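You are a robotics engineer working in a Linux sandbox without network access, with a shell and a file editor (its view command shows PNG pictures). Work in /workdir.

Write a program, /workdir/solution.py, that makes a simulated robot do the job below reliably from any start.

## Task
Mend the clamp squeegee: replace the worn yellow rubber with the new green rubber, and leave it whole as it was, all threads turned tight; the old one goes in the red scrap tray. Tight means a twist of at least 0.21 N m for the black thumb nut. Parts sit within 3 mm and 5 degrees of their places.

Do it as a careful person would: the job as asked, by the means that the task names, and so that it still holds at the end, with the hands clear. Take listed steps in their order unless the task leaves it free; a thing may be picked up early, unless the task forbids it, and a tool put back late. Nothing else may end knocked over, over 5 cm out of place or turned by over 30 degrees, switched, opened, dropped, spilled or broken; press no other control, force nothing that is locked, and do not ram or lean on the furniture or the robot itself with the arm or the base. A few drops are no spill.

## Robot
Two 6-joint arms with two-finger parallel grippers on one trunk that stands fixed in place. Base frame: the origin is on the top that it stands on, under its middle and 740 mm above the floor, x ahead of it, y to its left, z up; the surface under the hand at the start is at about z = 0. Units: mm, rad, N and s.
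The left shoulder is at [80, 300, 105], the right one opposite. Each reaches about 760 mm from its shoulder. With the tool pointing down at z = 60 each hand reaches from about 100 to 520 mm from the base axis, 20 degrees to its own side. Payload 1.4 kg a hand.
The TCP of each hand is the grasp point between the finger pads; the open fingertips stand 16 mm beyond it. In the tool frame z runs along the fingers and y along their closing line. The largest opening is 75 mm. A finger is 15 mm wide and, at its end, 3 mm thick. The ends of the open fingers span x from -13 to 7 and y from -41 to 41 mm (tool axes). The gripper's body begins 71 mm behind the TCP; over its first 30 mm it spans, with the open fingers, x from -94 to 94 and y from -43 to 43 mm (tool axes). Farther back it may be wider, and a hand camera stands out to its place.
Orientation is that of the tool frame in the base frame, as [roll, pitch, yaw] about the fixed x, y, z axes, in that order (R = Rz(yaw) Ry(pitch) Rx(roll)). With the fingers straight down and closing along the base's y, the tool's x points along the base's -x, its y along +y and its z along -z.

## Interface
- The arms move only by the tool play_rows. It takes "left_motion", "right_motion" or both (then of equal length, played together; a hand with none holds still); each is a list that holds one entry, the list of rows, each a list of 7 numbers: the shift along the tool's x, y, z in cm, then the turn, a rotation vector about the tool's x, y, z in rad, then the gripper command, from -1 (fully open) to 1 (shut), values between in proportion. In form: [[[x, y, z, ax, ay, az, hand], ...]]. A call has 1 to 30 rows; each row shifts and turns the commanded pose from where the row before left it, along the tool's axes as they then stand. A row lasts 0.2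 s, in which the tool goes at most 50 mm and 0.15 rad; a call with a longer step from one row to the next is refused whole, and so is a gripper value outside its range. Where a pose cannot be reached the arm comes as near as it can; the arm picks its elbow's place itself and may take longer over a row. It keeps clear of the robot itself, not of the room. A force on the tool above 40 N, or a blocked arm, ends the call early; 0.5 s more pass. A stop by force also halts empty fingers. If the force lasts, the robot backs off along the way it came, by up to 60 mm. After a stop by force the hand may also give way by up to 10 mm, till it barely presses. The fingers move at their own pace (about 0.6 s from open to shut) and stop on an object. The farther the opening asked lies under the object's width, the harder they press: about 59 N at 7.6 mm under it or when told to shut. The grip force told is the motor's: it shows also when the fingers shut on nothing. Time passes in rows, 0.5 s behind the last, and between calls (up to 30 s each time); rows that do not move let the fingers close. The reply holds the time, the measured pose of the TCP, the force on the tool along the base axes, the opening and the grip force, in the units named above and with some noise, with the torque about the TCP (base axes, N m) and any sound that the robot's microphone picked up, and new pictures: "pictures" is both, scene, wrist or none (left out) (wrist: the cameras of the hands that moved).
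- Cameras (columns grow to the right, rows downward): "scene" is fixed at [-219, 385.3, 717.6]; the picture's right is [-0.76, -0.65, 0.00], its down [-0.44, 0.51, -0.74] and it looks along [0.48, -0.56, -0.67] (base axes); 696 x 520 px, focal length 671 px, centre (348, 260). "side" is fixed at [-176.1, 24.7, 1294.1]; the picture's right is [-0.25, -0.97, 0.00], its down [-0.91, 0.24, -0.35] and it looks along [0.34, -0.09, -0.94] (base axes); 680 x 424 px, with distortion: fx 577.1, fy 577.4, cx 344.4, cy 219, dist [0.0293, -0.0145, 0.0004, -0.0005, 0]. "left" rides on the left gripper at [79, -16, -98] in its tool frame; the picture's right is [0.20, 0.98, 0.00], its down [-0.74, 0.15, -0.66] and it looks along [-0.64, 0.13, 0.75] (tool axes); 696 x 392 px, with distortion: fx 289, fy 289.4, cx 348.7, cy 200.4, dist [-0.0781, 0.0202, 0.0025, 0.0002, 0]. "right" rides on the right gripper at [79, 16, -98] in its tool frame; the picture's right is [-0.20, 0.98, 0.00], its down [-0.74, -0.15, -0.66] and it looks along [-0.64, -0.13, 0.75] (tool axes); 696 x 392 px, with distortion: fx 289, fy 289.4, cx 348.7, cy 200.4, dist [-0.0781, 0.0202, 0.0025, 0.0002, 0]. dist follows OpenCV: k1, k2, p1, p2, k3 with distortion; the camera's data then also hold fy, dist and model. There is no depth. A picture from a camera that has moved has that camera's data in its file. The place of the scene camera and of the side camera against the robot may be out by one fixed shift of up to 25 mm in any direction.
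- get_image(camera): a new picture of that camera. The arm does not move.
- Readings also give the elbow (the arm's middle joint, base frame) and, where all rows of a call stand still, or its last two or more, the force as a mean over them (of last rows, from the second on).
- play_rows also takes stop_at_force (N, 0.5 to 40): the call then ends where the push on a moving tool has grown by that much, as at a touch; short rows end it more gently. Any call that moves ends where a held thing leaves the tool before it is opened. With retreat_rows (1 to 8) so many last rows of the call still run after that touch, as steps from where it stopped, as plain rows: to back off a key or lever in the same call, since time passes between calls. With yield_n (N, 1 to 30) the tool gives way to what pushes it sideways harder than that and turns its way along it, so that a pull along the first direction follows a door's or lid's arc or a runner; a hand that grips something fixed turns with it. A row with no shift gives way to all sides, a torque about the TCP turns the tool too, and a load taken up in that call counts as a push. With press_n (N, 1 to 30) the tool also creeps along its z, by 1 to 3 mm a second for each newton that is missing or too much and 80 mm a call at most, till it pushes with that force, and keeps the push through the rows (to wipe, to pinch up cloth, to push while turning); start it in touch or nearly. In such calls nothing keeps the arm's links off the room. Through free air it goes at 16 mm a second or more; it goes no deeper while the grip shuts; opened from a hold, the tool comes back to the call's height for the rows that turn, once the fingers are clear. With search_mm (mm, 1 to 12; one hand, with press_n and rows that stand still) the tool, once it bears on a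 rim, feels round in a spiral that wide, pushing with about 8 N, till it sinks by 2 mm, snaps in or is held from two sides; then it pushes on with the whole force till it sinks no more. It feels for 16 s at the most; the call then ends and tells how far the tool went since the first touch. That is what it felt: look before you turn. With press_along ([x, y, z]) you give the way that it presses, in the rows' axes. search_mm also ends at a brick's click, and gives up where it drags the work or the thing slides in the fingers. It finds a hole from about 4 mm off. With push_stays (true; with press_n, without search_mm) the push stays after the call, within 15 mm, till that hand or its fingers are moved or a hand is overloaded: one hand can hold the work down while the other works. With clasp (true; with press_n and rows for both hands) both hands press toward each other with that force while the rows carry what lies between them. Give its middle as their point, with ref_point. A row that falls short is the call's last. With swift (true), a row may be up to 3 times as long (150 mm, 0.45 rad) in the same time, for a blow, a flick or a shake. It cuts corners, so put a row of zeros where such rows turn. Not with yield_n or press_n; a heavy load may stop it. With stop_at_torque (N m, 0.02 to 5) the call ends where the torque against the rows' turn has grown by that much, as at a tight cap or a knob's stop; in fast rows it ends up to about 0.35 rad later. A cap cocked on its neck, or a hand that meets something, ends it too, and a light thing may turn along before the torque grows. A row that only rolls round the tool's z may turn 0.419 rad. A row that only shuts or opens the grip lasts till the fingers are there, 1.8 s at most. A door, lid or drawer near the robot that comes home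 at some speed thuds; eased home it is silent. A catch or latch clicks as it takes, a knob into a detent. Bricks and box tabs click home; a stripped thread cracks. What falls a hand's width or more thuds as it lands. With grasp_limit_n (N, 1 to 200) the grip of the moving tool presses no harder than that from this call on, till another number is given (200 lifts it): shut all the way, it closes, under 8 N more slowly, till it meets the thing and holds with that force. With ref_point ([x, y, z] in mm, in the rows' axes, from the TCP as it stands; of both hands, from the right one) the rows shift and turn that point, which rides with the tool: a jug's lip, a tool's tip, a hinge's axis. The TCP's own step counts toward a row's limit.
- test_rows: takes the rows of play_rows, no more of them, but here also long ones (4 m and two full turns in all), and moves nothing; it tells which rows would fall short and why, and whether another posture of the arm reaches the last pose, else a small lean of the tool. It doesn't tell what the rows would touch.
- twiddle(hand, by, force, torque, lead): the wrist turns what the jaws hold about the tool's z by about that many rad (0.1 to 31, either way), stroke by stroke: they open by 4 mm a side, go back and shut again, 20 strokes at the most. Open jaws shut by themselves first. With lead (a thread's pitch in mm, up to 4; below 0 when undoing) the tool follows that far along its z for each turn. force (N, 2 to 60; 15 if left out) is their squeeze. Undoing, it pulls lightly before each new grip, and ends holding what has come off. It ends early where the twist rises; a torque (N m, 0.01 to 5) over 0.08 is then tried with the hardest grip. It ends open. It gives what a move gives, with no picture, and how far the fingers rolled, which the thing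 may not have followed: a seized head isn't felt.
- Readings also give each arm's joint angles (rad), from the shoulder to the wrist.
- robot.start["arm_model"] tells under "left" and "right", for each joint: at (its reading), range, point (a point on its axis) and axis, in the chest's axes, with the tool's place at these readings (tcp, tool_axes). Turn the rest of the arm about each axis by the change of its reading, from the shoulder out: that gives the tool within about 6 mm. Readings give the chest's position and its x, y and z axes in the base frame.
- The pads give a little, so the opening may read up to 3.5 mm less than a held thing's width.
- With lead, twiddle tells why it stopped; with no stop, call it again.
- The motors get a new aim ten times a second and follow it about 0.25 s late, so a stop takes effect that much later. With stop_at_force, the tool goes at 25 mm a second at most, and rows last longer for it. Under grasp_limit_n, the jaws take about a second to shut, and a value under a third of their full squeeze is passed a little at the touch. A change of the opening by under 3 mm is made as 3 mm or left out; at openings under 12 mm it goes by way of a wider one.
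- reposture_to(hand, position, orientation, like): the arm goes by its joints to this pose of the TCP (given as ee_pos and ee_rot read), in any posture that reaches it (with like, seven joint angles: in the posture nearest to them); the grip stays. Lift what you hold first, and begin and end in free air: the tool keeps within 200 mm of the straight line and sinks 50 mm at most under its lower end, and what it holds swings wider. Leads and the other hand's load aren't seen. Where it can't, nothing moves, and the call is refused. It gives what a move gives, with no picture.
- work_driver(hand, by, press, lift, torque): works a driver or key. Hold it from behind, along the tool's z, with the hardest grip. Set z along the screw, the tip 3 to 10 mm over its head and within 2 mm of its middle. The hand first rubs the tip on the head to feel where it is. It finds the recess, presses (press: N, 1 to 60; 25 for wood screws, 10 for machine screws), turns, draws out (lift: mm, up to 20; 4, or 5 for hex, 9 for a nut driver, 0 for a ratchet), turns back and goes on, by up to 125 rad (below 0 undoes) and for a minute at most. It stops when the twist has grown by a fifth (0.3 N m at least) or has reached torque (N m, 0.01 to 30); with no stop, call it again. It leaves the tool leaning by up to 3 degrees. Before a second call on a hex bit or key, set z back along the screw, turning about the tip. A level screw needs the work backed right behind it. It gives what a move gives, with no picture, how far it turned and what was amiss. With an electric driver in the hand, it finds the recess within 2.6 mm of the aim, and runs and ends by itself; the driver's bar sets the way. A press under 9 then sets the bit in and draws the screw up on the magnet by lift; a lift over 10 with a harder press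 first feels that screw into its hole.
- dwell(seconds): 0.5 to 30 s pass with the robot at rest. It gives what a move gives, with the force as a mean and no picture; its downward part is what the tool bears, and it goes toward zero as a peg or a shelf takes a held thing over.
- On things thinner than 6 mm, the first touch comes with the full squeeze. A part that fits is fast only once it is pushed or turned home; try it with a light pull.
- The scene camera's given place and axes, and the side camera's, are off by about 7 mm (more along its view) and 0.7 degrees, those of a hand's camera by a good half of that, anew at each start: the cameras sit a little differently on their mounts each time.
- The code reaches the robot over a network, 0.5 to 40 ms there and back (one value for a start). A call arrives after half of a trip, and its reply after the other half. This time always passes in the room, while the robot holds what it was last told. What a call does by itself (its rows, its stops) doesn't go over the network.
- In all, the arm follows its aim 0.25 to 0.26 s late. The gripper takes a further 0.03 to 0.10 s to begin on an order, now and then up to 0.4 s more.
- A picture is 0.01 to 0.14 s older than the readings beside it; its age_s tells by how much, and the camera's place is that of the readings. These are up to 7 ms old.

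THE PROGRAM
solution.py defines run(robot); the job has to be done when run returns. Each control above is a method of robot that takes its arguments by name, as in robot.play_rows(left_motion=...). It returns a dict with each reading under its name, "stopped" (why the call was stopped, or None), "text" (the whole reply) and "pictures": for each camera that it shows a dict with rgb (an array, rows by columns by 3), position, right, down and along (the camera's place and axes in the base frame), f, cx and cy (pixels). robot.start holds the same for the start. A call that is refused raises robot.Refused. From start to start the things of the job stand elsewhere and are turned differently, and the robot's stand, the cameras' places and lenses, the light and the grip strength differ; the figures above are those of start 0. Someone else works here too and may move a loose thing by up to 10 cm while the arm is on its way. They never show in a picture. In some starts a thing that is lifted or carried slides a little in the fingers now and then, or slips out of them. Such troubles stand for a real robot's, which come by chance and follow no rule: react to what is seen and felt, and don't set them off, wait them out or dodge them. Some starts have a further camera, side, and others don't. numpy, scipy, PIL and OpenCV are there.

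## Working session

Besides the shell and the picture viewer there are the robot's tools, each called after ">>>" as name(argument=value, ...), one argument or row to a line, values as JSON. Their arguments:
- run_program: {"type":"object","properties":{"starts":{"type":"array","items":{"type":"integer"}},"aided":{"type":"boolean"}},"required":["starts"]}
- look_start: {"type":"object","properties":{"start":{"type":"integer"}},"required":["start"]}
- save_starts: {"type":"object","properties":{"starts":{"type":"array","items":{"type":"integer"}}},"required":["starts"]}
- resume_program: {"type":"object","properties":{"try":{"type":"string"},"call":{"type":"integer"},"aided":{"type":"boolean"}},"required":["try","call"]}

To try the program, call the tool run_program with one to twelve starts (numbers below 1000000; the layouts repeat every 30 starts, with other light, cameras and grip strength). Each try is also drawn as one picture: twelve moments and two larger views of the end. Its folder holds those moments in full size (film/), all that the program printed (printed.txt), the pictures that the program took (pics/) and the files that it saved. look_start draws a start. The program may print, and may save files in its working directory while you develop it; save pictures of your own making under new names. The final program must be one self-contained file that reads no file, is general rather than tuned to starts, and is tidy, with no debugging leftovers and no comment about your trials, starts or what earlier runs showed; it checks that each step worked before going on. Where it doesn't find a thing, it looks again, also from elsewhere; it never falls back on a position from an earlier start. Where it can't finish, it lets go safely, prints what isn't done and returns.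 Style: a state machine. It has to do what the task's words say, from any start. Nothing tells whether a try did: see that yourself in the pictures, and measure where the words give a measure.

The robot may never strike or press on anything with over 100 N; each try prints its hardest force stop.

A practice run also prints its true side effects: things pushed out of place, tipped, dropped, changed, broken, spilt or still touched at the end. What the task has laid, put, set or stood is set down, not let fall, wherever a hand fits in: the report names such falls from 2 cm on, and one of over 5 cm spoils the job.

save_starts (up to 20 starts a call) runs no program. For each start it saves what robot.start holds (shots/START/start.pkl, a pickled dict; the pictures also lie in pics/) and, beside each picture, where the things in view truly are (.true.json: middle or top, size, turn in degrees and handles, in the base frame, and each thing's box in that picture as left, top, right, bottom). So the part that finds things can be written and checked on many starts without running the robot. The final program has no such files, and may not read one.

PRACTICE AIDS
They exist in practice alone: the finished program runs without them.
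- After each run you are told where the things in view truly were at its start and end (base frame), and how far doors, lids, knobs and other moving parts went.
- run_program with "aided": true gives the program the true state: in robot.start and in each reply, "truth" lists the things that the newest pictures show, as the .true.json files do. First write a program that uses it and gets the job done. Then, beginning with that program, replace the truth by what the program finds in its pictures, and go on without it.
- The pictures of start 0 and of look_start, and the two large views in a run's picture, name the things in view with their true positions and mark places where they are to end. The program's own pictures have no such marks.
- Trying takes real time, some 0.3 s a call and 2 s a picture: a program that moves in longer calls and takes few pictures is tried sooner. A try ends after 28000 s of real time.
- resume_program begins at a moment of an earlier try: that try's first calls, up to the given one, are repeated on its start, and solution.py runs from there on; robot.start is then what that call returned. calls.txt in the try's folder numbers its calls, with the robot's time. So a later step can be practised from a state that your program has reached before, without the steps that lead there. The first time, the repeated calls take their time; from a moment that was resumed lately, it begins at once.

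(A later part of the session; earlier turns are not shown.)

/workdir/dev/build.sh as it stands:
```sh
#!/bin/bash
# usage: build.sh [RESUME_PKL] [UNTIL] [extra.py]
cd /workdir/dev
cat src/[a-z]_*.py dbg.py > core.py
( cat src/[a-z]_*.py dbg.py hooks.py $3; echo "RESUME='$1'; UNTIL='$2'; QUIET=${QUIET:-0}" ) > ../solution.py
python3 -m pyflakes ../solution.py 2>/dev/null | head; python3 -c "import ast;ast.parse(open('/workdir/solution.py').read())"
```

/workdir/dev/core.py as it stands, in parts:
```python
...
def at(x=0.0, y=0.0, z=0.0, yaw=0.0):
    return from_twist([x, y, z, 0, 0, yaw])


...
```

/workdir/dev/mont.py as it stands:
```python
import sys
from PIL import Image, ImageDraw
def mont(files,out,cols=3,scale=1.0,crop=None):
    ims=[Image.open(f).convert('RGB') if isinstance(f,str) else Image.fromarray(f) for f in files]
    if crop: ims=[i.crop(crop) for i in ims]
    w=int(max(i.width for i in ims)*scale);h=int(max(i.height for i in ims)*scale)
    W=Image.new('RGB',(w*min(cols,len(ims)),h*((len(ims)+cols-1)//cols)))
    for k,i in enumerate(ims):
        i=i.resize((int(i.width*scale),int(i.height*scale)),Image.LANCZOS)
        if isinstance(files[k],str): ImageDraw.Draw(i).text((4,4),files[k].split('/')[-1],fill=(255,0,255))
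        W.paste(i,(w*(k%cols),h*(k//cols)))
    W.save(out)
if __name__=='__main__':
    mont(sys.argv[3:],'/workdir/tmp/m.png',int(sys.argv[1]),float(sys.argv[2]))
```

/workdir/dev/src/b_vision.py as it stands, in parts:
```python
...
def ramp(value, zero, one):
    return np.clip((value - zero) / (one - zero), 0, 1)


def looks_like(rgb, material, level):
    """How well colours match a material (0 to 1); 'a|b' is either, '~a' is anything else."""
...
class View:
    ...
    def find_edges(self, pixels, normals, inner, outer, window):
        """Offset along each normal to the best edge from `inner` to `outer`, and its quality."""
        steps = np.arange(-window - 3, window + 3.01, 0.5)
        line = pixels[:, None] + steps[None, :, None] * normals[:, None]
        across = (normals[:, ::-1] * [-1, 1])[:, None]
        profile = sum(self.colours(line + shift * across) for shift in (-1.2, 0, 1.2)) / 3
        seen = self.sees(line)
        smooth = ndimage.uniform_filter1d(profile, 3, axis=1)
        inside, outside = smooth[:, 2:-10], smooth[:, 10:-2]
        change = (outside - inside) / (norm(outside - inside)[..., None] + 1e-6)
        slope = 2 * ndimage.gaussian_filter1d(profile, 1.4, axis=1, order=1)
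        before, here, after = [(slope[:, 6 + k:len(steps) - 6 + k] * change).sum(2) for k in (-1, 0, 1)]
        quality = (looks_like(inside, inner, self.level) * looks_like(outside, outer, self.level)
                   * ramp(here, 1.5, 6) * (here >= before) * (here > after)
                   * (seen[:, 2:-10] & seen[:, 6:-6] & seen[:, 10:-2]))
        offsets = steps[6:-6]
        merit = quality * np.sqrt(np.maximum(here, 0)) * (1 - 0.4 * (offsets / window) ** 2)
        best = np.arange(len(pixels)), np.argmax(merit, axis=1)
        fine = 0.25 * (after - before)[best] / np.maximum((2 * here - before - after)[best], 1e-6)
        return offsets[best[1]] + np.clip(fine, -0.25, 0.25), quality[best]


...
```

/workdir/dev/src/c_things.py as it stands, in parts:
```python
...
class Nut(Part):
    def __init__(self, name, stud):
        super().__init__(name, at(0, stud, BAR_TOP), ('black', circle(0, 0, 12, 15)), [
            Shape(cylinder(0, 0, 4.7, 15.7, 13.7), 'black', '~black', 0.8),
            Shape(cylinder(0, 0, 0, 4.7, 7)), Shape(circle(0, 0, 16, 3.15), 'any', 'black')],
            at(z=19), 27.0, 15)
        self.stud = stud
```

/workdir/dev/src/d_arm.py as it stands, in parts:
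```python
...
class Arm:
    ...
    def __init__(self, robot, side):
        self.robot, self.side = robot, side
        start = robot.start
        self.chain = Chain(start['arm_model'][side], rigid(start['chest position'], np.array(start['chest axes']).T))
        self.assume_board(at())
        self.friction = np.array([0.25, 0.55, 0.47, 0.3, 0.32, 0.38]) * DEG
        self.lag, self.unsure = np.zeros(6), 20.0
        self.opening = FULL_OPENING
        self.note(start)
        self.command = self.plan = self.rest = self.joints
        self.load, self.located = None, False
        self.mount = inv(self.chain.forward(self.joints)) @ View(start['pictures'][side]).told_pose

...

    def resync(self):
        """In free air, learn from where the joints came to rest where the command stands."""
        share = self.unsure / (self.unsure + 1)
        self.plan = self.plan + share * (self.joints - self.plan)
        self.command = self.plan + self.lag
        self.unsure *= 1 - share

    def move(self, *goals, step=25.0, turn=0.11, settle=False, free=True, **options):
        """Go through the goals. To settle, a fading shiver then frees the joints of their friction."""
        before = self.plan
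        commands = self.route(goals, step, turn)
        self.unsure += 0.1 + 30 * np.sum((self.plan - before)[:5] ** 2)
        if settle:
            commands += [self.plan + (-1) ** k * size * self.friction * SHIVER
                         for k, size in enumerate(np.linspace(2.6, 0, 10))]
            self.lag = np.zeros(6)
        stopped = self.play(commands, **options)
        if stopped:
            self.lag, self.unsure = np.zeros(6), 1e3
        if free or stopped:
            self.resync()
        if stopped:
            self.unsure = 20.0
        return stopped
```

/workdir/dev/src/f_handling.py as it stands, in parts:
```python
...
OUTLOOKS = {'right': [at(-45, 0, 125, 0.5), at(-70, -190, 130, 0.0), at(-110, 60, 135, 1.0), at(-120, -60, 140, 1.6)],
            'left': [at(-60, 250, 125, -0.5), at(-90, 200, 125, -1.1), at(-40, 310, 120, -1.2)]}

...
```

>>> run_program(
  starts=[3],
  aided=true,
)

```text
start 3: the program crashed; ended at 45 s after 15 calls; force stops 0; side effects: none; picture: runs/009_start3/film.png
truly, at the start (base frame, mm): new green rubber middle [291.0, 215.0, 22.0], turned 5.0 degrees; clamp bar middle [342.0, -107.0, 32.0], turned -85.0 degrees; black thumb nut middle [336.0, -47.0, 46.0], turned -85.0 degrees; black thumb nut middle [348.0, -166.0, 46.0], turned -85.0 degrees; worn yellow rubber middle [332.0, -108.0, 21.0], turned -85.0 degrees; red scrap tray top [348.0, -377.0, 13.0], turned 5.0 degrees; red scrap tray middle [348.0, -377.0, 20.0], turned 5.0 degrees; squeegee handle middle [380.0, -103.0, 28.0], turned -85.0 degrees; squeegee board middle [322.0, -109.0, 9.0], turned -85.0 degrees; squeegee leaflet middle [604.0, -110.0, 133.0], turned -85.0 degrees
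truly, at the end (base frame, mm): new green rubber middle [291.0, 215.0, 22.0], turned 5.0 degrees; clamp bar middle [342.0, -107.0, 32.0], turned -85.0 degrees; black thumb nut middle [336.0, -47.0, 46.0], turned -85.0 degrees; black thumb nut middle [348.0, -166.0, 46.0], turned -85.0 degrees; worn yellow rubber middle [332.0, -108.0, 21.0], turned -85.0 degrees; red scrap tray top [348.0, -377.0, 13.0], turned 5.0 degrees; squeegee board middle [322.0, -109.0, 9.0], turned -85.0 degrees; squeegee handle middle [380.0, -103.0, 28.0], turned -85.0 degrees; red scrap tray middle [348.0, -377.0, 20.0], turned 5.0 degrees; squeegee leaflet middle [604.0, -110.0, 133.0], turned -85.0 degrees
38.0 | -0.0 -0.0 0.0) 0.28
SETBACK the right nut is not where it was
35 c12 r find/travel (-47.6 0.5 127.0 | 0.2 -0.0 28.8) d (-2.0 1.7 2.0 | 0.2 -0.1 0.2) F [-1.  -0.9 -1.2] Mz 0.05 w 75.0 0.1  
  #10 (-47.4 0.3 126.1 | 0.0 0.1 28.8) B:0.64 H:0.65 T:0.74 old:0.94 new:0.99 bar:0.91 n0:0.25 n1:0.59 
      try n0 (43.0 21.0 38.4 | -0.0 0.0 0.0) 0.00
      try n0 (43.0 -18.0 38.4 | -0.0 0.0 0.0) 0.04
      try n0 (46.0 3.0 38.4 | -0.0 0.0 0.0) 0.00
      try n0 (40.0 81.0 38.4 | -0.0 0.0 0.0) 0.06
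38 c13 r find/travel (-117.7 -60.3 138.9 | -0.1 -0.2 91.6) d (-0.3 -2.3 -1.1 | -0.2 0.1 -0.1) F [ 0.   1.  -0.6] Mz -0.02 w 75.0 0.0  
  #11 (-118.4 -60.2 139.2 | 0.0 0.0 91.5) B:0.98 H:0.34 old:0.83 new:0.78 bar:0.90 n0:0.53 
42 c14 r reach_nut/travel (3.2 -61.2 77.7 | -0.2 -0.2 18.9) d (2.3 -2.8 -2.3 | -0.3 -0.1 -0.1) F [-1.  -0.3 -1.2] Mz 0.02 w 44.0 0.0  
  #12 (3.4 -60.1 78.7 | -0.3 -0.4 19.1) B:0.99 H:0.72 T:0.82 old:0.92 bar:0.92 n0:0.42 n1:0.77 
45 c15 r reach_nut/align (-2.3 -58.1 57.5 | 0.2 0.4 18.7) d (-2.0 2.1 0.5 | 0.3 0.3 -0.1) F [0.4 0.2 0.7] Mz 0.01 w 44.0 0.1  
  #13 (-1.8 -59.3 57.0 | 0.1 0.4 18.5) B:0.98 H:0.81 T:0.78 old:0.92 bar:0.80 n0:0.31 n1:0.74 
      try n0 (0.3 -59.5 38.0 | -0.0 0.0 0.0) 0.31
SETBACK the right nut is not where it was
....................................................................................................

Traceback (most recent call last):
  File "solution.py", line 1190, in run
    try: main(job)
         ~~~~^^^^^
  File "solution.py", line 1194, in main
    while job.state is not State.DONE: job.step()
                                       ~~~~~~~~^^
  File "solution.py", line 1182, in step
    return _step(self)
  File "solution.py", line 965, in step
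    action(*arguments)
    ~~~~~~^^^^^^^^^^^^
  File "solution.py", line 1023, in remove_nut
    self.reach_nut(nut)
    ~~~~~~~~~~~~~~^^^^^
  File "solution.py", line 990, in reach_nut
    self.align(arm, nut, lambda: self.over_nut(nut), 0.9)
    ~~~~~~~~~~^^^^^^^^^^^^^^^^^^^^^^^^^^^^^^^^^^^^^^^^^^^
  File "solution.py", line 829, in align
    self.watch(arm, thing)
    ~~~~~~~~~~^^^^^^^^^^^^
  File "solution.py", line 819, in watch
    raise Setback(f'the {thing.name} is not where it was')
<run_path>.Setback: the right nut is not where it was
```

```bash
cd /workdir; head -28 runs/009_start3/printed.txt | cut -c1-170; python3 dev/mont.py 2 1 runs/009_start3/fit/00[01].jpg runs/009_start3/fit/01[03].jpg; wc -l dev/src/*
```

```text
===== SURVEY call 0
3 c1 l survey/find_board (-60.8 249.3 124.3 | 0.3 0.2 -28.4) d (-0.4 -1.0 -0.7 | 0.2 0.3 0.2) F [ 1.  -0.2 -0.8] Mz 0.0 w 75.0 0.1  
  #0 (-47.5 256.0 125.0 | 3.7 1.3 -32.7) B:1.00 old:0.79 new:0.75 bar:0.82 n0:0.64 
6 c2 l survey/find_board (-89.1 201.6 125.8 | -0.2 -0.1 -63.2) d (-1.0 1.5 0.8 | -0.0 -0.2 -0.2) F [-0.4  1.  -0.1] Mz 0.02 w 75.0 0.0  
  #1 (-72.7 211.9 126.5 | 3.5 0.2 -64.3) B:0.88 H:0.43 old:0.76 new:0.53 bar:0.38 n1:0.52 
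10 c3 l withdraw/travel (96.5 398.5 114.6 | 1.6 3.3 -7.0) d (0.1 0.3 0.6 | -0.3 -0.5 0.3) F [-1.6  0.2 -0.7] Mz 0.0 w 75.0 0.1  
12 c4 r survey/find_board (-44.1 3.3 126.1 | 0.3 -0.1 28.7) d (2.4 2.5 1.1 | 0.2 -0.2 0.1) F [-0.6 -1.5  0.1] Mz 0.01 w 75.0 0.0  
  #2 (-47.6 1.9 124.8 | 0.2 -1.7 25.4) B:0.98 H:0.68 T:0.27 old:0.92 new:0.70 bar:0.92 n0:0.28 n1:0.52 
===== UNDO_RIGHT_NUT call 4
15 c5 r reach_nut/travel (-1.4 -65.1 75.8 | -0.6 0.8 18.1) d (-2.9 -4.3 -4.2 | -0.3 1.0 -0.2) F [0.  1.6 0. ] Mz -0.02 w 44.0 0.0  
  #3 (-0.6 -63.4 77.0 | -0.4 0.7 18.3) B:1.00 H:0.84 T:0.88 old:0.90 bar:0.89 n0:0.39 n1:0.79 
18 c6 r reach_nut/align (0.3 -59.3 59.6 | 0.4 -0.7 18.6) d (0.4 0.5 2.6 | 0.1 -0.8 -0.2) F [-0.2 -0.1  0.2] Mz -0.01 w 44.0 0.1  
  #4 (0.3 -60.4 59.4 | 0.4 -0.6 18.4) B:1.00 H:0.83 T:0.81 old:0.93 bar:0.78 n0:0.31 n1:0.76 
      try n0 (0.1 -59.9 38.0 | 0.0 0.0 0.0) 0.33
SETBACK the right nut is not where it was
20 c7 r find/travel (-47.7 0.8 126.3 | 0.0 0.1 29.0) d (-2.0 2.0 1.3 | 0.0 0.1 0.4) F [-0.1  0.1 -1.4] Mz 0.07 w 75.0 0.0  
  #5 (-47.5 1.1 125.7 | -0.1 0.1 29.0) B:0.64 H:0.69 T:0.78 old:0.94 new:0.99 bar:0.92 n0:0.12 n1:0.59 
      try n0 (43.0 21.0 38.4 | -0.0 0.0 0.0) 0.00
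      try n0 (43.0 -18.0 38.4 | -0.0 0.0 0.0) 0.08
      try n0 (43.0 -87.0 38.4 | -0.0 0.0 0.0) 0.10
      try n0 (46.0 3.0 38.4 | -0.0 0.0 0.0) 0.00
23 c8 r find/travel (-118.9 -61.2 139.9 | 0.1 -0.5 91.5) d (-1.3 -1.1 -0.1 | -0.5 -0.1 -0.2) F [1.5 0.9 0.2] Mz -0.02 w 75.0 0.0  
  #6 (-119.7 -61.0 141.1 | 0.2 -0.3 91.5) B:0.99 H:0.27 old:0.85 new:0.80 bar:0.92 n0:0.48 
27 c9 r reach_nut/travel (1.5 -59.1 78.8 | -0.4 0.1 18.9) d (1.4 -0.1 -1.2 | -0.3 0.2 -0.1) F [-1.4 -0.1  0.2] Mz 0.02 w 44.0 0.0  
  #7 (1.6 -58.0 79.7 | -0.4 -0.1 19.0) B:1.00 H:0.87 T:0.84 old:0.93 bar:0.93 n0:0.50 n1:0.76 
30 c10 r reach_nut/align (-1.9 -59.5 56.7 | 0.2 0.2 18.9) d (-2.0 1.0 -0.3 | 0.3 0.2 0.0) F [-0.1 -0.7 -0.2] Mz 0.0 w 44.0 0.1  
  #8 (-1.7 -59.7 56.7 | 0.2 0.2 18.9) B:0.98 H:0.84 T:0.80 old:0.93 bar:0.81 n0:0.37 n1:0.74 
33 c11 r reach_nut/align (-0.3 -60.3 55.7 | -0.0 0.2 18.9) d (-0.6 -0.3 -1.3 | 0.0 0.2 0.0) F [-0.2  0.4 -0.5] Mz -0.02 w 44.0 0.1  
   69 dev/src/a_geom.py
  168 dev/src/b_vision.py
  109 dev/src/c_things.py
  217 dev/src/d_arm.py
  156 dev/src/e_scene.py
  199 dev/src/f_handling.py
  207 dev/src/g_job.py
 1125 total
```

View /workdir/tmp/m.png

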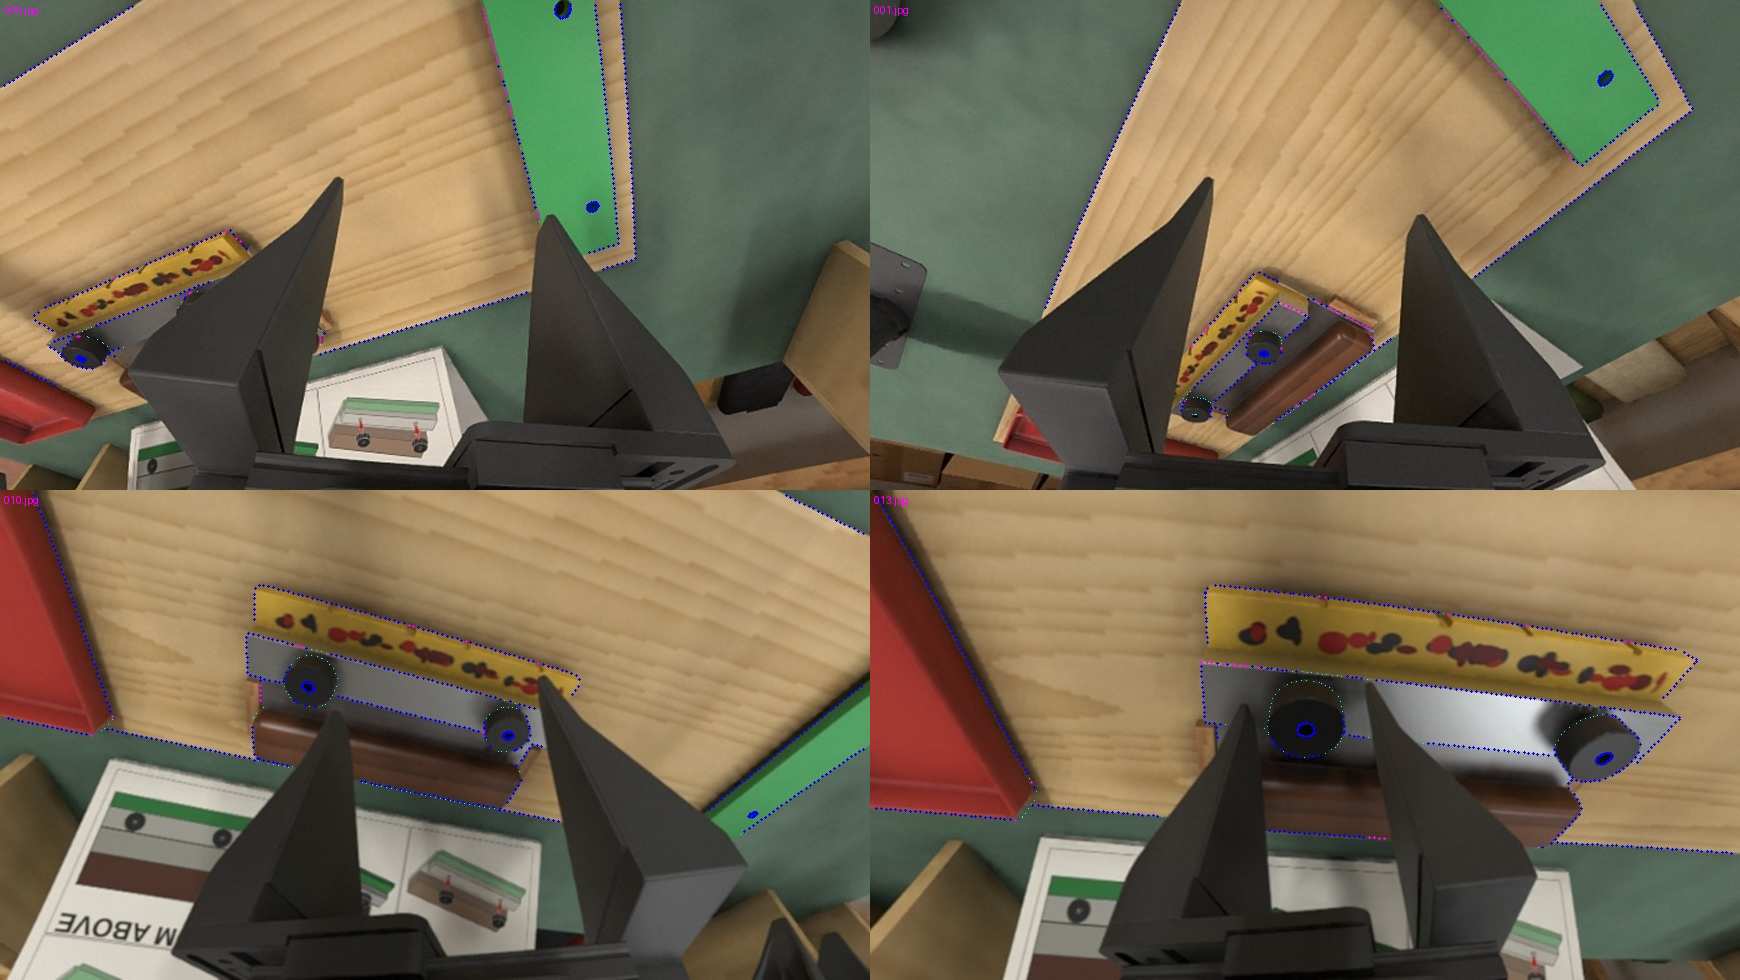

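```bash
cd /workdir/dev && python3 - <<'E'
s=open('src/b_vision.py').read()
s=s.replace("""        quality = (looks_like(inside, inner, self.level) * looks_like(outside, outer, self.level)
                   * ramp(here, 1.5, 6) * (here >= before) * (here > after)
""","""        if outer == 'lighter':
            beyond = ramp(outside[..., 1] / (inside[..., 1] + 1), 1.08, 1.25)
        else:
            beyond = looks_like(outside, outer, self.level)
        quality = (looks_like(inside, inner, self.level) * beyond
                   * ramp(here, 1.5, 6) * (here >= before) * (here > after)
""")
open('src/b_vision.py','w').write(s)
s=open('src/c_things.py').read()
s=s.replace("'black', '~black', 0.8","'black', 'lighter', 0.8")
open('src/c_things.py','w').write(s)
s=open('src/d_arm.py').read()
s=s.replace("def resync(self):","def resync(self, scatter=6.0):").replace("self.unsure / (self.unsure + 1)","self.unsure / (self.unsure + scatter)").replace("0.1 + 30 * np.sum","0.2 + 15 * np.sum").replace("            self.resync()","            self.resync(1.0 if settle else 6.0)")
s=s.replace("self.lag, self.unsure = np.zeros(6), 20.0","self.lag, self.unsure = np.zeros(6), 30.0")
open('src/d_arm.py','w').write(s)
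s=open('src/f_handling.py').read()
s=s.replace("[at(-60, 250, 125, -0.5), at(-90, 200, 125, -1.1),","[at(-75, 210, 125, -1.1), at(-60, 240, 125, -0.2),")
open('src/f_handling.py','w').write(s)
E
./build.sh
```

```text
(no output)
```

>>> run_program(
  starts=[3],
  aided=true,
)

```text
start 3: the program crashed; ended at 769 s after 338 calls; force stops 0; side effects: squeegee nut0 is still touched; picture: runs/010_start3/film.png
truly, at the start (base frame, mm): new green rubber middle [291.0, 215.0, 22.0], turned 5.0 degrees; clamp bar middle [342.0, -107.0, 32.0], turned -85.0 degrees; black thumb nut middle [336.0, -47.0, 46.0], turned -85.0 degrees; black thumb nut middle [348.0, -166.0, 46.0], turned -85.0 degrees; worn yellow rubber middle [332.0, -108.0, 21.0], turned -85.0 degrees; red scrap tray top [348.0, -377.0, 13.0], turned 5.0 degrees; red scrap tray middle [348.0, -377.0, 20.0], turned 5.0 degrees; squeegee handle middle [380.0, -103.0, 28.0], turned -85.0 degrees; squeegee board middle [322.0, -109.0, 9.0], turned -85.0 degrees; squeegee leaflet middle [604.0, -110.0, 133.0], turned -85.0 degrees
truly, at the end (base frame, mm): new green rubber middle [332.0, -110.0, 21.0], turned -85.0 degrees; clamp bar middle [342.0, -107.0, 32.0], turned -84.0 degrees; black thumb nut middle [336.0, -48.0, 46.0], turned -6.0 degrees; black thumb nut middle [347.0, -168.0, 51.0], turned -165.0 degrees; worn yellow rubber middle [348.0, -379.0, 18.0], turned -175.0 degrees; red scrap tray top [348.0, -378.0, 13.0], turned 5.0 degrees; squeegee board middle [322.0, -109.0, 9.0], turned -85.0 degrees; squeegee handle middle [379.0, -104.0, 28.0], turned -85.0 degrees; squeegee leaflet middle [604.0, -110.0, 133.0], turned -85.0 degrees; red scrap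 tray middle [348.0, -378.0, 20.0], turned 5.0 degrees
 [ 1.2  1.6 -0.2] Mz 0.0 w 38.9 0.1  
752 c330 r tighten_nut/grip_nut (0.5 59.2 56.0 | 0.3 -0.3 131.0) d (0.0 -0.2 -0.7 | -0.4 -0.0 0.3) F [0.7 0.7 0.1] Mz -0.06 w 27.0 12.8  
755 c331 r tighten_nut/turn_nut (0.7 58.3 55.7 | -0.3 -0.2 -57.3) d (0.8 -0.1 -0.5 | 0.0 -0.4 1.1) F [0.7 0.7 0.8] Mz 0.14 w 26.7 12.2  
756 c332 r tighten_nut/grip_nut (0.9 58.1 55.2 | -0.3 -0.4 -58.0) d (1.0 0.0 -1.0 | 0.1 -0.5 0.4) F [0.7 0.8 0.2] Mz 0.0 w 38.8 0.1  
758 c333 r tighten_nut/grip_nut (-0.2 60.2 57.2 | -0.1 -0.2 130.8) d (1.3 -0.4 0.2 | -0.0 0.2 0.2) F [ 0.4  0.7 -0.3] Mz 0.0 w 38.8 0.1  
760 c334 r tighten_nut/grip_nut (0.3 60.3 56.6 | -0.1 -0.3 131.0) d (1.0 -0.8 -0.4 | -0.2 0.2 0.3) F [ 0.2  0.5 -0.1] Mz -0.03 w 27.0 12.8  
763 c335 r tighten_nut/turn_nut (15.2 49.0 55.5 | -2.0 -2.9 -39.8) d (16.4 7.4 -0.9 | 1.4 -3.2 18.7) F [-0.3 -1.  -0.1] Mz 0.0 w 11.1 0.1 STOP stopped in row 10 (right hand): the held thing left the tool; the commanded pose is now the measured one 
764 c336 r tighten_nut/grip_nut (14.7 48.7 55.6 | -2.2 -2.7 -39.8) d (-0.1 -0.5 0.1 | -0.2 -0.0 0.1) F [-0.3 -0.6 -0.3] Mz 0.0 w 38.9 0.0  
766 c337 r tighten_nut/grip_nut (7.2 90.0 59.9 | 6.2 -2.0 132.7) d (19.1 -25.4 2.9 | -5.6 -3.3 1.8) F [ 0.2  5.  -0.1] Mz -0.06 w 38.8 0.1  
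769 c338 r tighten_nut/grip_nut (-3.6 78.1 58.4 | 3.8 0.5 132.4) d (17.1 -9.5 1.4 | -2.1 -3.2 1.7) F [-0.5  3.6  0.3] Mz -0.01 w 0.0 3.9  
SETBACK the left nut is not in the fingers
....................................................................................................

Traceback (most recent call last):
  File "solution.py", line 1194, in run
    try: main(job)
         ~~~~^^^^^
  File "solution.py", line 1198, in main
    while job.state is not State.DONE: job.step()
                                       ~~~~~~~~^^
  File "solution.py", line 1186, in step
    return _step(self)
  File "solution.py", line 969, in step
    action(*arguments)
    ~~~~~~^^^^^^^^^^^^
  File "solution.py", line 1111, in tighten_nut
    self.grip_nut(nut, HALF_STROKE, nut.squeeze, stroke % 4 == 3)
    ~~~~~~~~~~~~~^^^^^^^^^^^^^^^^^^^^^^^^^^^^^^^^^^^^^^^^^^^^^^^^
  File "solution.py", line 1007, in grip_nut
    raise Setback(f'the {nut.name} is not in the fingers')
<run_path>.Setback: the left nut is not in the fingers
```

```bash
cd /workdir; awk '/FIT_NEW/,/START_LEFT/' runs/010_start3/printed.txt | grep -v -e 'pick/' | sed 's/ B:.* load/ load/' | grep -v ' B:' | cut -c1-190; grep 'tighten_nut/turn' runs/010_start3/printed.txt | cut -c1-150; grep SETBACK runs/010_start3/printed.txt
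```

```text
===== FIT_NEW call 163
355 c164 r withdraw/travel (37.9 -190.0 120.0 | 0.9 0.5 -5.7) d (0.2 1.8 0.4 | 0.1 -0.1 0.4) F [-0.6 -1.   0.1] Mz 0.0 w 62.2 0.1  
      try new (-19.8 335.2 17.2 | -0.0 -0.2 90.0) 0.94
375 c171 l move_part/pick (-15.5 325.7 34.0 | 0.1 -0.0 -0.0) d (0.1 0.4 0.2 | -0.0 0.1 0.2) F [0.3 0.1 0.4] Mz -0.01 w 48.5 18.3  
  #55 (-15.7 325.0 33.7 | 0.1 0.0 -0.1) load(-19.6 335.2 15.3 | -0.2 -1.1 89.4) in(-20.1 -8.8 -2.0 | 1.1 -0.3 179.5) H(0.1 0.5 -0.0 | -0.0 0.0 -0.0)
376 c172 l carry/lift (-15.5 324.5 45.5 | 0.1 -0.3 -0.3) d (0.3 -0.1 0.2 | -0.0 -0.2 0.0) F [ 0.2  0.2 -1.1] Mz 0.02 w 48.5 18.4  
  #56 (-15.0 324.7 45.5 | 0.1 -0.3 -0.1) load(-18.6 335.0 26.9 | -0.2 -1.5 89.5) in(-20.2 -8.7 -2.1 | 1.1 -0.3 179.6) H(0.1 0.5 -0.0 | -0.0 0.0 -0.0)
382 c173 l move_part/carry (-108.9 135.6 35.4 | 0.9 -0.6 -89.5) d (0.3 1.4 -1.0 | 0.2 -0.2 0.1) F [-0.3  0.1 -0.9] Mz -0.01 w 48.5 18.6  
  #57 (-105.0 135.7 35.6 | 0.9 -0.7 -89.3) load(-94.7 139.9 17.2 | -0.2 -0.4 0.3) in(-20.2 -8.7 -2.1 | 1.1 -0.3 179.6) H(-0.1 -1.2 -0.0 | -0.0 0.0 0.2)
383 c174 l move_part/set_down (-110.9 135.4 34.0 | 1.1 0.0 -89.3) d (0.4 -0.7 -0.4 | -0.3 0.0 0.3) F [ 0.8 -0.3 -0.5] Mz 0.01 w 48.5 18.0  
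384 c175 l move_part/set_down (-111.2 135.8 27.2 | 1.2 -0.1 -89.4) d (-0.0 -0.9 2.7 | -0.2 0.0 0.1) F [ 0.6  0.1 -0.4] Mz 0.04 w 48.5 18.6  
  #58 (-111.6 135.9 27.3 | 1.2 -0.1 -89.5) load(-101.4 140.1 8.7 | -0.4 0.3 0.1) in(-20.2 -8.7 -2.2 | 1.6 -0.4 179.6) H(-0.2 -1.5 0.0 | -0.0 0.0 0.3)
385 c176 l set_down/release (-111.8 135.7 26.3 | 1.3 -0.1 -89.6) d (0.2 -1.1 1.7 | -0.1 0.2 0.0) F [0.1 0.2 0.3] Mz 0.0 w 62.4 0.1  
388 c177 l release/travel (-111.5 134.7 82.1 | 1.4 -0.2 -89.8) d (1.2 -0.8 2.1 | -0.0 0.3 -0.2) F [-0.  -0.2 -0.6] Mz 0.0 w 62.4 0.2  
391 c178 l withdraw/travel (95.3 400.6 111.9 | 1.9 3.9 -7.2) d (0.9 2.0 -1.7 | 0.0 -0.2 0.1) F [-1.6 -0.7 -0.3] Mz -0.03 w 62.4 0.0  
      try new (-100.8 146.1 10.4 | 0.6 0.1 0.4) 1.00
407 c183 r fit_strip/pick (-110.8 138.9 27.6 | 0.3 0.2 90.4) d (-0.4 0.1 0.3 | 0.0 0.0 0.0) F [-0.1 -0.3  0.8] Mz 0.0 w 48.5 18.4  
  #64 (-110.8 138.5 27.5 | 0.2 0.1 90.4) load(-100.7 145.0 8.6 | 1.0 0.7 0.7) in(0.1 1.3 -2.3 | 0.8 0.6 0.3) H(0.3 1.9 -0.0 | 0.0 0.0 0.1)
409 c184 r carry/lift (-110.0 139.0 34.4 | 0.1 0.3 90.4) d (0.1 -0.7 -3.0 | 0.3 0.2 -0.1) F [ 0.3 -0.7 -0.9] Mz -0.03 w 48.5 17.5  
  #65 (-110.3 139.2 34.2 | 0.0 0.3 90.4) load(-100.3 145.8 15.2 | 0.8 1.0 0.7) in(0.2 1.5 -2.4 | 0.8 0.7 0.3) H(0.6 1.6 -0.0 | 0.0 0.0 0.1)
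413 c185 r fit_strip/carry (-40.5 -7.5 52.7 | -0.8 -0.7 89.3) d (-1.8 0.2 0.0 | -0.1 0.1 -0.4) F [ 0.2  0.7 -0.2] Mz -0.02 w 48.5 18.0  
  #66 (-40.4 -6.9 53.8 | -0.7 -0.8 89.4) load(-30.1 -0.7 35.1 | -0.1 -0.2 -0.3) in(-0.0 1.6 -2.2 | 0.6 0.6 0.2) H(-0.0 0.8 -0.0 | 0.0 0.0 -0.1)
415 c186 r fit_strip/carry (-12.5 -2.8 72.0 | -0.5 -0.3 89.7) d (2.6 2.3 -1.6 | 0.3 -0.1 -0.0) F [-1.3 -0.4 -1.7] Mz 0.0 w 48.5 18.2  
  #67 (-12.0 -2.7 72.5 | -0.3 -0.4 89.6) load(-1.7 3.8 53.4 | 0.5 0.3 -0.1) in(0.1 1.7 -2.6 | 0.8 0.7 0.3) H(-0.0 0.5 -0.0 | 0.0 0.0 0.1)
418 c187 r fit_strip/align (-11.3 -4.8 67.9 | -0.7 -0.4 90.0) d (1.0 0.9 -1.2 | 0.3 -0.1 0.3) F [-0.1  0.2 -1.5] Mz 0.0 w 48.5 17.7  
  #68 (-11.3 -4.9 67.7 | -0.7 -0.4 89.9) load(-1.1 1.6 48.6 | 0.1 0.3 0.3) in(0.1 1.7 -2.6 | 0.8 0.7 0.3) H(-0.1 0.4 -0.0 | 0.0 0.0 0.1)
421 c188 r fit_strip/align (-10.7 -5.4 69.5 | -0.6 -0.4 90.0) d (0.6 0.2 0.4 | 0.2 -0.2 0.3) F [ 0.4 -0.4 -0.6] Mz 0.01 w 48.5 18.6  
  #69 (-10.5 -6.0 69.5 | -0.6 -0.4 90.0) load(-0.3 0.6 50.3 | 0.1 0.3 0.3) in(0.1 1.8 -2.6 | 0.8 0.7 0.3) H(-0.1 0.4 -0.0 | 0.0 0.0 0.1)
424 c189 r fit_strip (-10.2 -5.3 57.9 | -0.7 -0.4 89.7) d (0.9 -0.2 -0.2 | 0.3 -0.0 -0.0) F [-0.1  0.3 -1. ] Mz 0.0 w 48.5 17.7  
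  #70 (-10.0 -5.2 58.1 | -0.7 -0.5 89.7) load(0.3 1.3 39.0 | 0.1 0.2 0.0) in(0.1 1.7 -2.6 | 0.7 0.7 0.3) H(-0.0 0.5 -0.0 | 0.0 0.0 0.1)
428 c190 r fit_strip (-9.8 -4.4 34.2 | -0.5 -0.7 89.7) d (1.6 -0.6 2.2 | -0.0 -0.2 -0.1) F [1.1 0.5 2.3] Mz 0.03 w 48.5 18.0  
  #71 (-9.7 -4.8 34.1 | -0.6 -0.7 89.7) load(0.6 2.1 15.2 | 0.6 0.3 -0.1) in(0.1 2.1 -2.5 | 1.1 1.0 0.2) H(-0.0 0.6 -0.0 | 0.0 0.0 -0.0)
429 c191 r fit_strip/release (-9.8 -4.9 34.3 | -0.5 -0.5 89.7) d (1.5 -0.5 2.4 | 0.1 -0.3 -0.1) F [ 0.2 -0.1  0.6] Mz -0.04 w 62.4 0.1  
431 c192 r release/travel (-8.3 -6.9 80.5 | -1.0 -0.8 89.6) d (-0.5 -2.0 0.5 | -0.2 0.2 -0.2) F [-0.1 -0.2 -0.4] Mz 0.04 w 62.4 0.1  
===== FIT_BAR call 192
444 c196 r fit_strip/pick (-24.4 -164.4 26.8 | 0.2 0.3 -0.4) d (-0.6 0.1 0.5 | 0.1 0.3 0.0) F [-0.9  0.2 -0. ] Mz 0.0 w 27.5 38.4  
  #76 (-24.4 -164.7 27.0 | 0.1 0.3 -0.4) load(-19.0 -164.6 10.0 | -0.2 0.3 -90.5) in(-0.1 0.5 0.5 | 0.0 -0.3 -0.1) H(0.3 -0.6 -0.0 | 0.0 0.0 -0.2)
445 c197 r carry/lift (-21.8 -164.7 31.1 | 0.1 -0.1 -0.4) d (2.1 0.0 -2.9 | 0.1 -0.0 0.0) F [ 0.5  1.1 -1.8] Mz 0.02 w 27.5 38.2  
  #77 (-21.8 -164.9 31.1 | 0.1 -0.0 -0.4) load(-16.5 -164.7 14.3 | 0.2 0.1 -90.5) in(-0.2 0.4 0.7 | -0.2 0.1 -0.1) H(0.4 -0.6 -0.0 | 0.0 0.0 -0.3)
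450 c198 r fit_strip/carry (-31.2 -4.8 71.0 | -0.1 0.4 90.2) d (0.2 1.3 -0.8 | 0.5 0.2 0.1) F [-0.6 -0.3 -2.6] Mz -0.02 w 27.5 38.6  
  #78 (-31.6 -6.8 70.0 | -0.5 0.6 90.0) load(-32.0 -1.5 53.1 | -0.7 0.8 -0.1) in(-0.2 0.4 0.6 | -0.2 0.2 -0.2) H(0.4 -0.6 -0.0 | 0.0 0.0 -0.3)
452 c199 r fit_strip/carry (0.1 -6.6 70.6 | 0.5 0.1 89.9) d (-0.5 0.4 -1.2 | 0.3 -0.2 0.1) F [-0.9  0.3 -2.7] Mz -0.03 w 27.5 38.6  
  #79 (-0.7 -5.0 70.5 | 0.4 0.1 90.3) load(-1.0 0.6 53.7 | 0.2 0.3 0.1) in(-0.2 0.5 0.6 | -0.2 0.2 -0.2) H(-0.1 -0.5 -0.0 | 0.0 0.0 -0.0)
455 c200 r fit_strip/align (-1.4 -4.4 64.8 | 0.3 -0.0 90.3) d (1.6 1.5 -2.1 | 0.2 -0.1 0.1) F [ 0.5  0.7 -1.9] Mz 0.01 w 27.5 38.1  
  #80 (-1.1 -5.6 64.7 | 0.2 0.0 90.1) load(-1.4 -0.1 47.9 | 0.0 0.3 -0.0) in(-0.2 0.4 0.6 | -0.2 0.3 -0.1) H(-0.3 -0.3 -0.0 | 0.0 0.0 0.1)
458 c201 r fit_strip/align (-1.2 -6.2 67.8 | 0.1 -0.1 90.1) d (-0.3 1.1 1.0 | 0.1 0.1 -0.1) F [-1.1 -1.4 -2.8] Mz 0.02 w 27.5 37.8  
  #81 (-1.3 -6.0 68.1 | 0.2 -0.1 90.1) load(-1.6 -0.5 51.3 | -0.0 0.1 -0.0) in(-0.2 0.4 0.7 | -0.2 0.3 -0.2) H(-0.3 0.0 -0.0 | 0.0 0.0 0.1)
461 c202 r fit_strip/align (0.2 -6.0 67.1 | 0.2 -0.3 90.3) d (-0.5 -0.2 0.3 | 0.0 0.0 -0.0) F [-0.9  0.3 -2.2] Mz 0.0 w 27.5 38.7  
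  #82 (-0.2 -5.3 66.8 | 0.2 -0.2 90.3) load(-0.4 0.2 49.9 | 0.0 0.2 0.2) in(-0.2 0.5 0.6 | -0.2 0.4 -0.2) H(-0.3 -0.0 -0.0 | 0.0 0.0 0.1)
464 c203 r fit_strip (0.6 -6.4 55.3 | -0.1 -0.4 90.3) d (-0.9 -0.7 -0.5 | -0.0 0.3 0.1) F [-0.3 -0.9 -1.9] Mz -0.03 w 27.5 38.6  
  #83 (0.7 -6.7 55.5 | -0.0 -0.4 90.3) load(0.5 -1.2 38.5 | -0.2 0.1 0.1) in(-0.2 0.5 0.5 | -0.1 0.5 -0.2) H(-0.2 0.1 -0.0 | 0.0 0.0 0.1)
467 c204 r fit_strip (0.6 -6.2 43.8 | 0.0 -0.5 90.2) d (-0.7 -0.7 4.8 | -0.1 0.1 -0.1) F [-0.8  0.6  3.8] Mz 0.02 w 27.5 38.3  
  #84 (0.6 -6.4 44.0 | 0.0 -0.5 90.2) load(0.6 -0.9 27.0 | -0.2 -0.1 0.0) in(-0.2 0.4 0.5 | -0.2 0.4 -0.1) H(-0.2 0.2 -0.0 | 0.0 0.0 0.1)
468 c205 r fit_strip/release (0.2 -6.0 44.4 | 0.1 -0.5 90.3) d (-0.4 -0.3 5.2 | 0.0 0.0 -0.0) F [0.2 0.1 0.2] Mz 0.0 w 41.7 0.1  
471 c206 r release/travel (1.6 -6.2 82.6 | 0.0 -1.0 90.3) d (-0.6 -1.7 2.6 | -0.6 0.1 -0.0) F [ 0.3  0.1 -0.3] Mz -0.02 w 41.7 0.1  
===== START_RIGHT_NUT call 206
483 c210 r start_nut/pick (-69.9 -51.9 26.9 | -0.1 -0.1 25.4) d (-0.0 -0.1 -0.8 | -0.0 -0.1 -0.0) F [ 0.   0.2 -0.2] Mz -0.01 w 27.0 13.3  
  #89 (-70.0 -51.7 27.0 | -0.1 -0.1 25.4) load(-70.0 -51.9 9.0 | -0.1 0.0 25.2) in(-0.1 -0.1 1.1 | 0.1 0.1 -0.2) H(-0.3 0.0 -0.0 | 0.0 0.0 0.1)
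484 c211 r carry/lift (-70.5 -51.9 36.0 | 0.1 -0.2 25.4) d (-0.6 -0.0 0.2 | 0.1 -0.2 -0.0) F [ 0.1 -0.4 -0.6] Mz 0.03 w 27.0 13.9  
  #90 (-70.7 -52.2 36.1 | -0.0 -0.2 25.5) load(-70.7 -52.3 18.2 | 0.1 -0.2 25.2) in(-0.1 -0.1 1.1 | 0.1 0.0 -0.3) H(-0.3 0.0 -0.0 | 0.0 0.0 0.1)
487 c212 r start_nut/carry (0.9 -60.2 71.5 | 0.1 -0.2 19.2) d (0.9 -0.7 -1.5 | 0.1 -0.2 -0.0) F [-1.4 -0.4 -1. ] Mz 0.02 w 27.0 13.4  
  #91 (1.3 -59.0 71.6 | 0.4 -0.3 19.1) load(1.4 -58.9 53.7 | 0.5 -0.4 18.7) in(-0.1 -0.0 1.1 | 0.1 -0.2 -0.4) H(-0.5 -0.6 -0.0 | 0.0 0.0 -0.1)
491 c213 r start_nut (-1.1 -61.1 70.2 | -0.4 0.1 113.6) d (-0.4 0.6 0.3 | 0.4 0.2 -0.0) F [ 0.9  0.3 -1.2] Mz -0.01 w 27.0 13.8  
494 c214 r start_nut/align (-0.4 -60.0 67.4 | -0.1 -0.2 113.5) d (0.3 -0.5 0.5 | 0.0 -0.0 -0.2) F [ 0.1 -0.4 -0.3] Mz 0.03 w 27.0 13.9  
  #92 (-1.2 -61.3 67.1 | -0.0 0.2 113.3) load(-1.3 -61.4 49.1 | 0.0 0.5 112.8) in(-0.0 0.0 1.0 | 0.2 -0.2 -0.5) H(-0.9 0.3 -0.0 | 0.0 0.0 0.0)
497 c215 r start_nut/align (-1.3 -59.0 66.7 | 0.0 -0.2 114.0) d (0.8 0.1 -0.3 | 0.1 -0.1 0.2) F [ 0.6 -0.6 -0.9] Mz 0.0 w 27.0 13.8  
  #93 (-1.6 -58.7 66.6 | 0.0 -0.1 114.1) load(-1.5 -58.7 48.5 | 0.0 0.3 113.5) in(-0.0 0.0 0.9 | 0.4 -0.2 -0.6) H(-1.0 0.4 -0.0 | 0.0 0.0 0.0)
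500 c216 r start_nut/align (-0.3 -59.8 67.1 | -0.0 -0.4 113.6) d (-0.6 -0.6 0.0 | -0.0 0.0 -0.3) F [-0.5  0.3  0.5] Mz -0.03 w 27.0 12.8  
  #94 (0.0 -59.6 67.3 | 0.0 -0.5 113.6) load(0.1 -59.6 49.3 | -0.0 0.0 113.0) in(0.0 0.0 1.0 | 0.5 -0.2 -0.6) H(-0.9 0.3 -0.0 | 0.0 0.0 0.0)
503 c217 r start_nut/align (-0.6 -59.5 67.7 | 0.1 -0.5 113.9) d (0.0 -0.5 0.7 | 0.0 -0.1 -0.1) F [ 0.  -0.7 -0.9] Mz -0.01 w 27.0 13.7  
  #95 (-0.6 -60.2 67.7 | 0.0 -0.4 113.9) load(-0.5 -60.3 49.7 | -0.0 0.1 113.1) in(-0.0 0.1 1.1 | 0.5 -0.2 -0.7) H(-0.9 0.5 -0.0 | 0.0 0.0 -0.0)
506 c218 r start_nut/align (0.2 -59.8 67.5 | 0.0 -0.7 113.9) d (-0.8 -1.0 0.5 | -0.1 0.1 -0.1) F [ 0.8 -0.1 -1.1] Mz 0.01 w 27.0 13.9  
  #96 (-0.0 -59.4 67.3 | 0.1 -0.6 113.9) load(0.1 -59.4 49.2 | -0.2 0.1 113.1) in(-0.0 0.1 0.9 | 0.7 -0.1 -0.8) H(-0.9 0.2 -0.0 | 0.0 0.0 0.0)
508 c219 r start_nut (-1.0 -60.1 61.6 | 0.3 -0.6 114.3) d (-0.3 0.1 3.5 | 0.1 -0.1 0.1) F [0.6 1.  5.7] Mz 0.01 w 27.0 13.4  
  #97 (-1.0 -59.7 62.0 | 0.2 -0.6 114.4) load(-0.8 -59.8 43.7 | -0.1 0.1 113.5) in(-0.1 0.1 0.8 | 0.8 -0.0 -0.8) H(-0.9 0.2 -0.0 | 0.0 0.0 0.0)
512 c220 r start_nut/turn_nut (-1.4 -60.6 60.8 | -0.1 -1.0 -74.7) d (1.0 -0.7 2.9 | 0.2 -0.4 0.1) F [ 0.7 -0.6  2.2] Mz 0.04 w 27.0 13.6  
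  #98 (-0.9 -60.8 61.0 | -0.4 -1.2 -74.7) load(-0.5 -61.2 43.0 | 0.1 -1.6 -75.6) in(0.3 -0.0 1.0 | 0.6 0.4 -0.9) H(-0.7 -0.1 -0.0 | 0.0 0.0 -0.0)
513 c222 r start_nut (-1.1 -60.7 61.2 | -0.5 -1.1 -75.1) d (0.9 -0.9 0.2 | 0.1 -0.4 -0.3) F [-0.5 -0.6 -3.8] Mz 0.02 w 27.0 13.7  
514 c223 r start_nut/comes_off (-1.4 -61.1 64.1 | -0.5 -0.9 -75.3) d (1.1 -1.4 -5.1 | -0.1 -0.4 -0.4) F [-0.3  1.4 -6.6] Mz 0.0 w 27.0 13.2  
515 c224 r start_nut/comes_off (-1.0 -61.2 60.6 | -0.6 -0.7 -75.3) d (1.4 -0.9 -0.4 | -0.3 -0.4 -0.4) F [0.6 0.5 2.5] Mz 0.04 w 27.0 13.7  
516 c225 r start_nut/release (-0.7 -60.1 60.3 | -0.4 -0.8 -75.3) d (0.4 -0.4 -0.7 | -0.1 -0.2 -0.4) F [0.5 0.1 1.2] Mz -0.01 w 41.1 0.1  
517 c226 r release/travel (-0.5 -61.0 79.5 | -0.3 -1.0 -75.4) d (1.3 -0.5 -0.5 | 0.0 -0.2 -0.6) F [-0.3  0.  -0.5] Mz -0.04 w 41.1 0.0  
===== START_LEFT_NUT call 226
586 c254 r tighten_nut/turn_nut (-0.6 60.3 60.5 | 0.4 0.1 -58.1) d (-1.4 -0.6 -1.2 | 0.1 0.4 0.2) F [0.9 1.2 0.3] Mz 0.02 w 27.0 13.4  
594 c258 r tighten_nut/turn_nut (-0.1 59.7 58.6 | 0.2 0.3 -57.9) d (-0.6 -0.4 -2.6 | -0.1 0.4 0.5) F [0.2 0.7 0.4] Mz 0.01 w 26.7 12.9  
603 c262 r tighten_nut/turn_nut (-0.7 60.3 58.3 | 0.4 0.5 -57.8) d (-1.4 -0.6 -2.4 | -0.3 0.6 0.5) F [ 0.4  1.1 -0.7] Mz 0.0 w 27.4 10.1  
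614 c267 r tighten_nut/turn_nut (0.0 58.0 57.8 | -0.3 -0.1 -57.7) d (1.4 -0.7 -0.5 | -0.2 -0.2 0.3) F [1.2 0.7 0.8] Mz 0.03 w 27.2 12.7  
623 c271 r tighten_nut/turn_nut (-0.4 57.8 59.0 | -0.2 0.2 -58.2) d (1.6 -0.5 -0.7 | -0.3 -0.1 -0.0) F [0.6 0.  0. ] Mz 0.05 w 26.7 12.1  
631 c275 r tighten_nut/turn_nut (0.2 57.4 58.6 | 0.0 -0.1 -58.4) d (2.3 -0.3 -0.7 | 0.1 -0.1 -0.2) F [1.4 0.8 0.2] Mz 0.0 w 26.9 13.0  
639 c279 r tighten_nut/turn_nut (-0.0 57.5 58.1 | 0.0 -0.1 -58.4) d (2.1 -0.4 -0.6 | 0.1 -0.1 -0.2) F [1.  0.3 0.3] Mz 0.0 w 27.2 12.9  
648 c283 r tighten_nut/turn_nut (0.3 56.1 58.0 | -0.4 -0.0 -58.6) d (2.9 -0.8 -0.4 | -0.2 -0.3 -0.2) F [1.3 0.7 0.3] Mz 0.03 w 27.0 13.1  
656 c287 r tighten_nut/turn_nut (-0.3 57.1 57.4 | -0.2 -0.0 -58.5) d (2.2 -1.0 -0.2 | -0.1 -0.1 -0.3) F [1.3 0.5 0.3] Mz 0.05 w 26.7 13.2  
664 c291 r tighten_nut/turn_nut (-0.6 58.1 56.9 | -0.0 0.2 -58.4) d (1.3 -0.8 -0.2 | -0.2 0.1 -0.2) F [ 1.1  1.5 -0.2] Mz 0.0 w 27.0 12.8  
673 c295 r tighten_nut/turn_nut (4.6 48.6 56.6 | -1.7 -1.1 -59.0) d (12.0 -1.4 0.0 | 0.0 -2.0 -0.8) F [ 1.9 -1.5  0.4] Mz 0.08 w 23.0 12.4  
688 c301 r tighten_nut/turn_nut (19.1 67.5 57.8 | 2.7 -4.2 23.2) d (3.5 20.7 1.1 | 5.0 0.0 81.2) F [-0.4  0.1  0.4] Mz -0.04 w 0.0 39.3 STOP stopped i
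694 c305 r tighten_nut/turn_nut (17.5 64.6 55.4 | 1.3 -4.1 14.8) d (5.4 18.1 -1.1 | 4.2 -1.0 73.0) F [-0.4  0.   0.5] Mz -0.02 w 5.8 0.0 STOP stopped 
721 c316 r tighten_nut/turn_nut (0.1 59.5 56.0 | 0.0 -0.3 -57.5) d (-0.4 0.1 -0.4 | 0.3 -0.1 0.8) F [ 0.8  0.1 -0.1] Mz 0.14 w 26.7 14.1  
729 c320 r tighten_nut/turn_nut (16.4 59.3 56.4 | 0.6 -3.9 -0.5) d (8.3 13.9 -0.1 | 3.7 -1.5 57.9) F [2.3 0.6 0.1] Mz 0.06 w 11.6 2.0 STOP stopped in 
755 c331 r tighten_nut/turn_nut (0.7 58.3 55.7 | -0.3 -0.2 -57.3) d (0.8 -0.1 -0.5 | 0.0 -0.4 1.1) F [0.7 0.7 0.8] Mz 0.14 w 26.7 12.2  
763 c335 r tighten_nut/turn_nut (15.2 49.0 55.5 | -2.0 -2.9 -39.8) d (16.4 7.4 -0.9 | 1.4 -3.2 18.7) F [-0.3 -1.  -0.1] Mz 0.0 w 11.1 0.1 STOP stopped
SETBACK the left nut is not where it was
SETBACK the left nut is not in the fingers
SETBACK the left nut is not in the fingers
```

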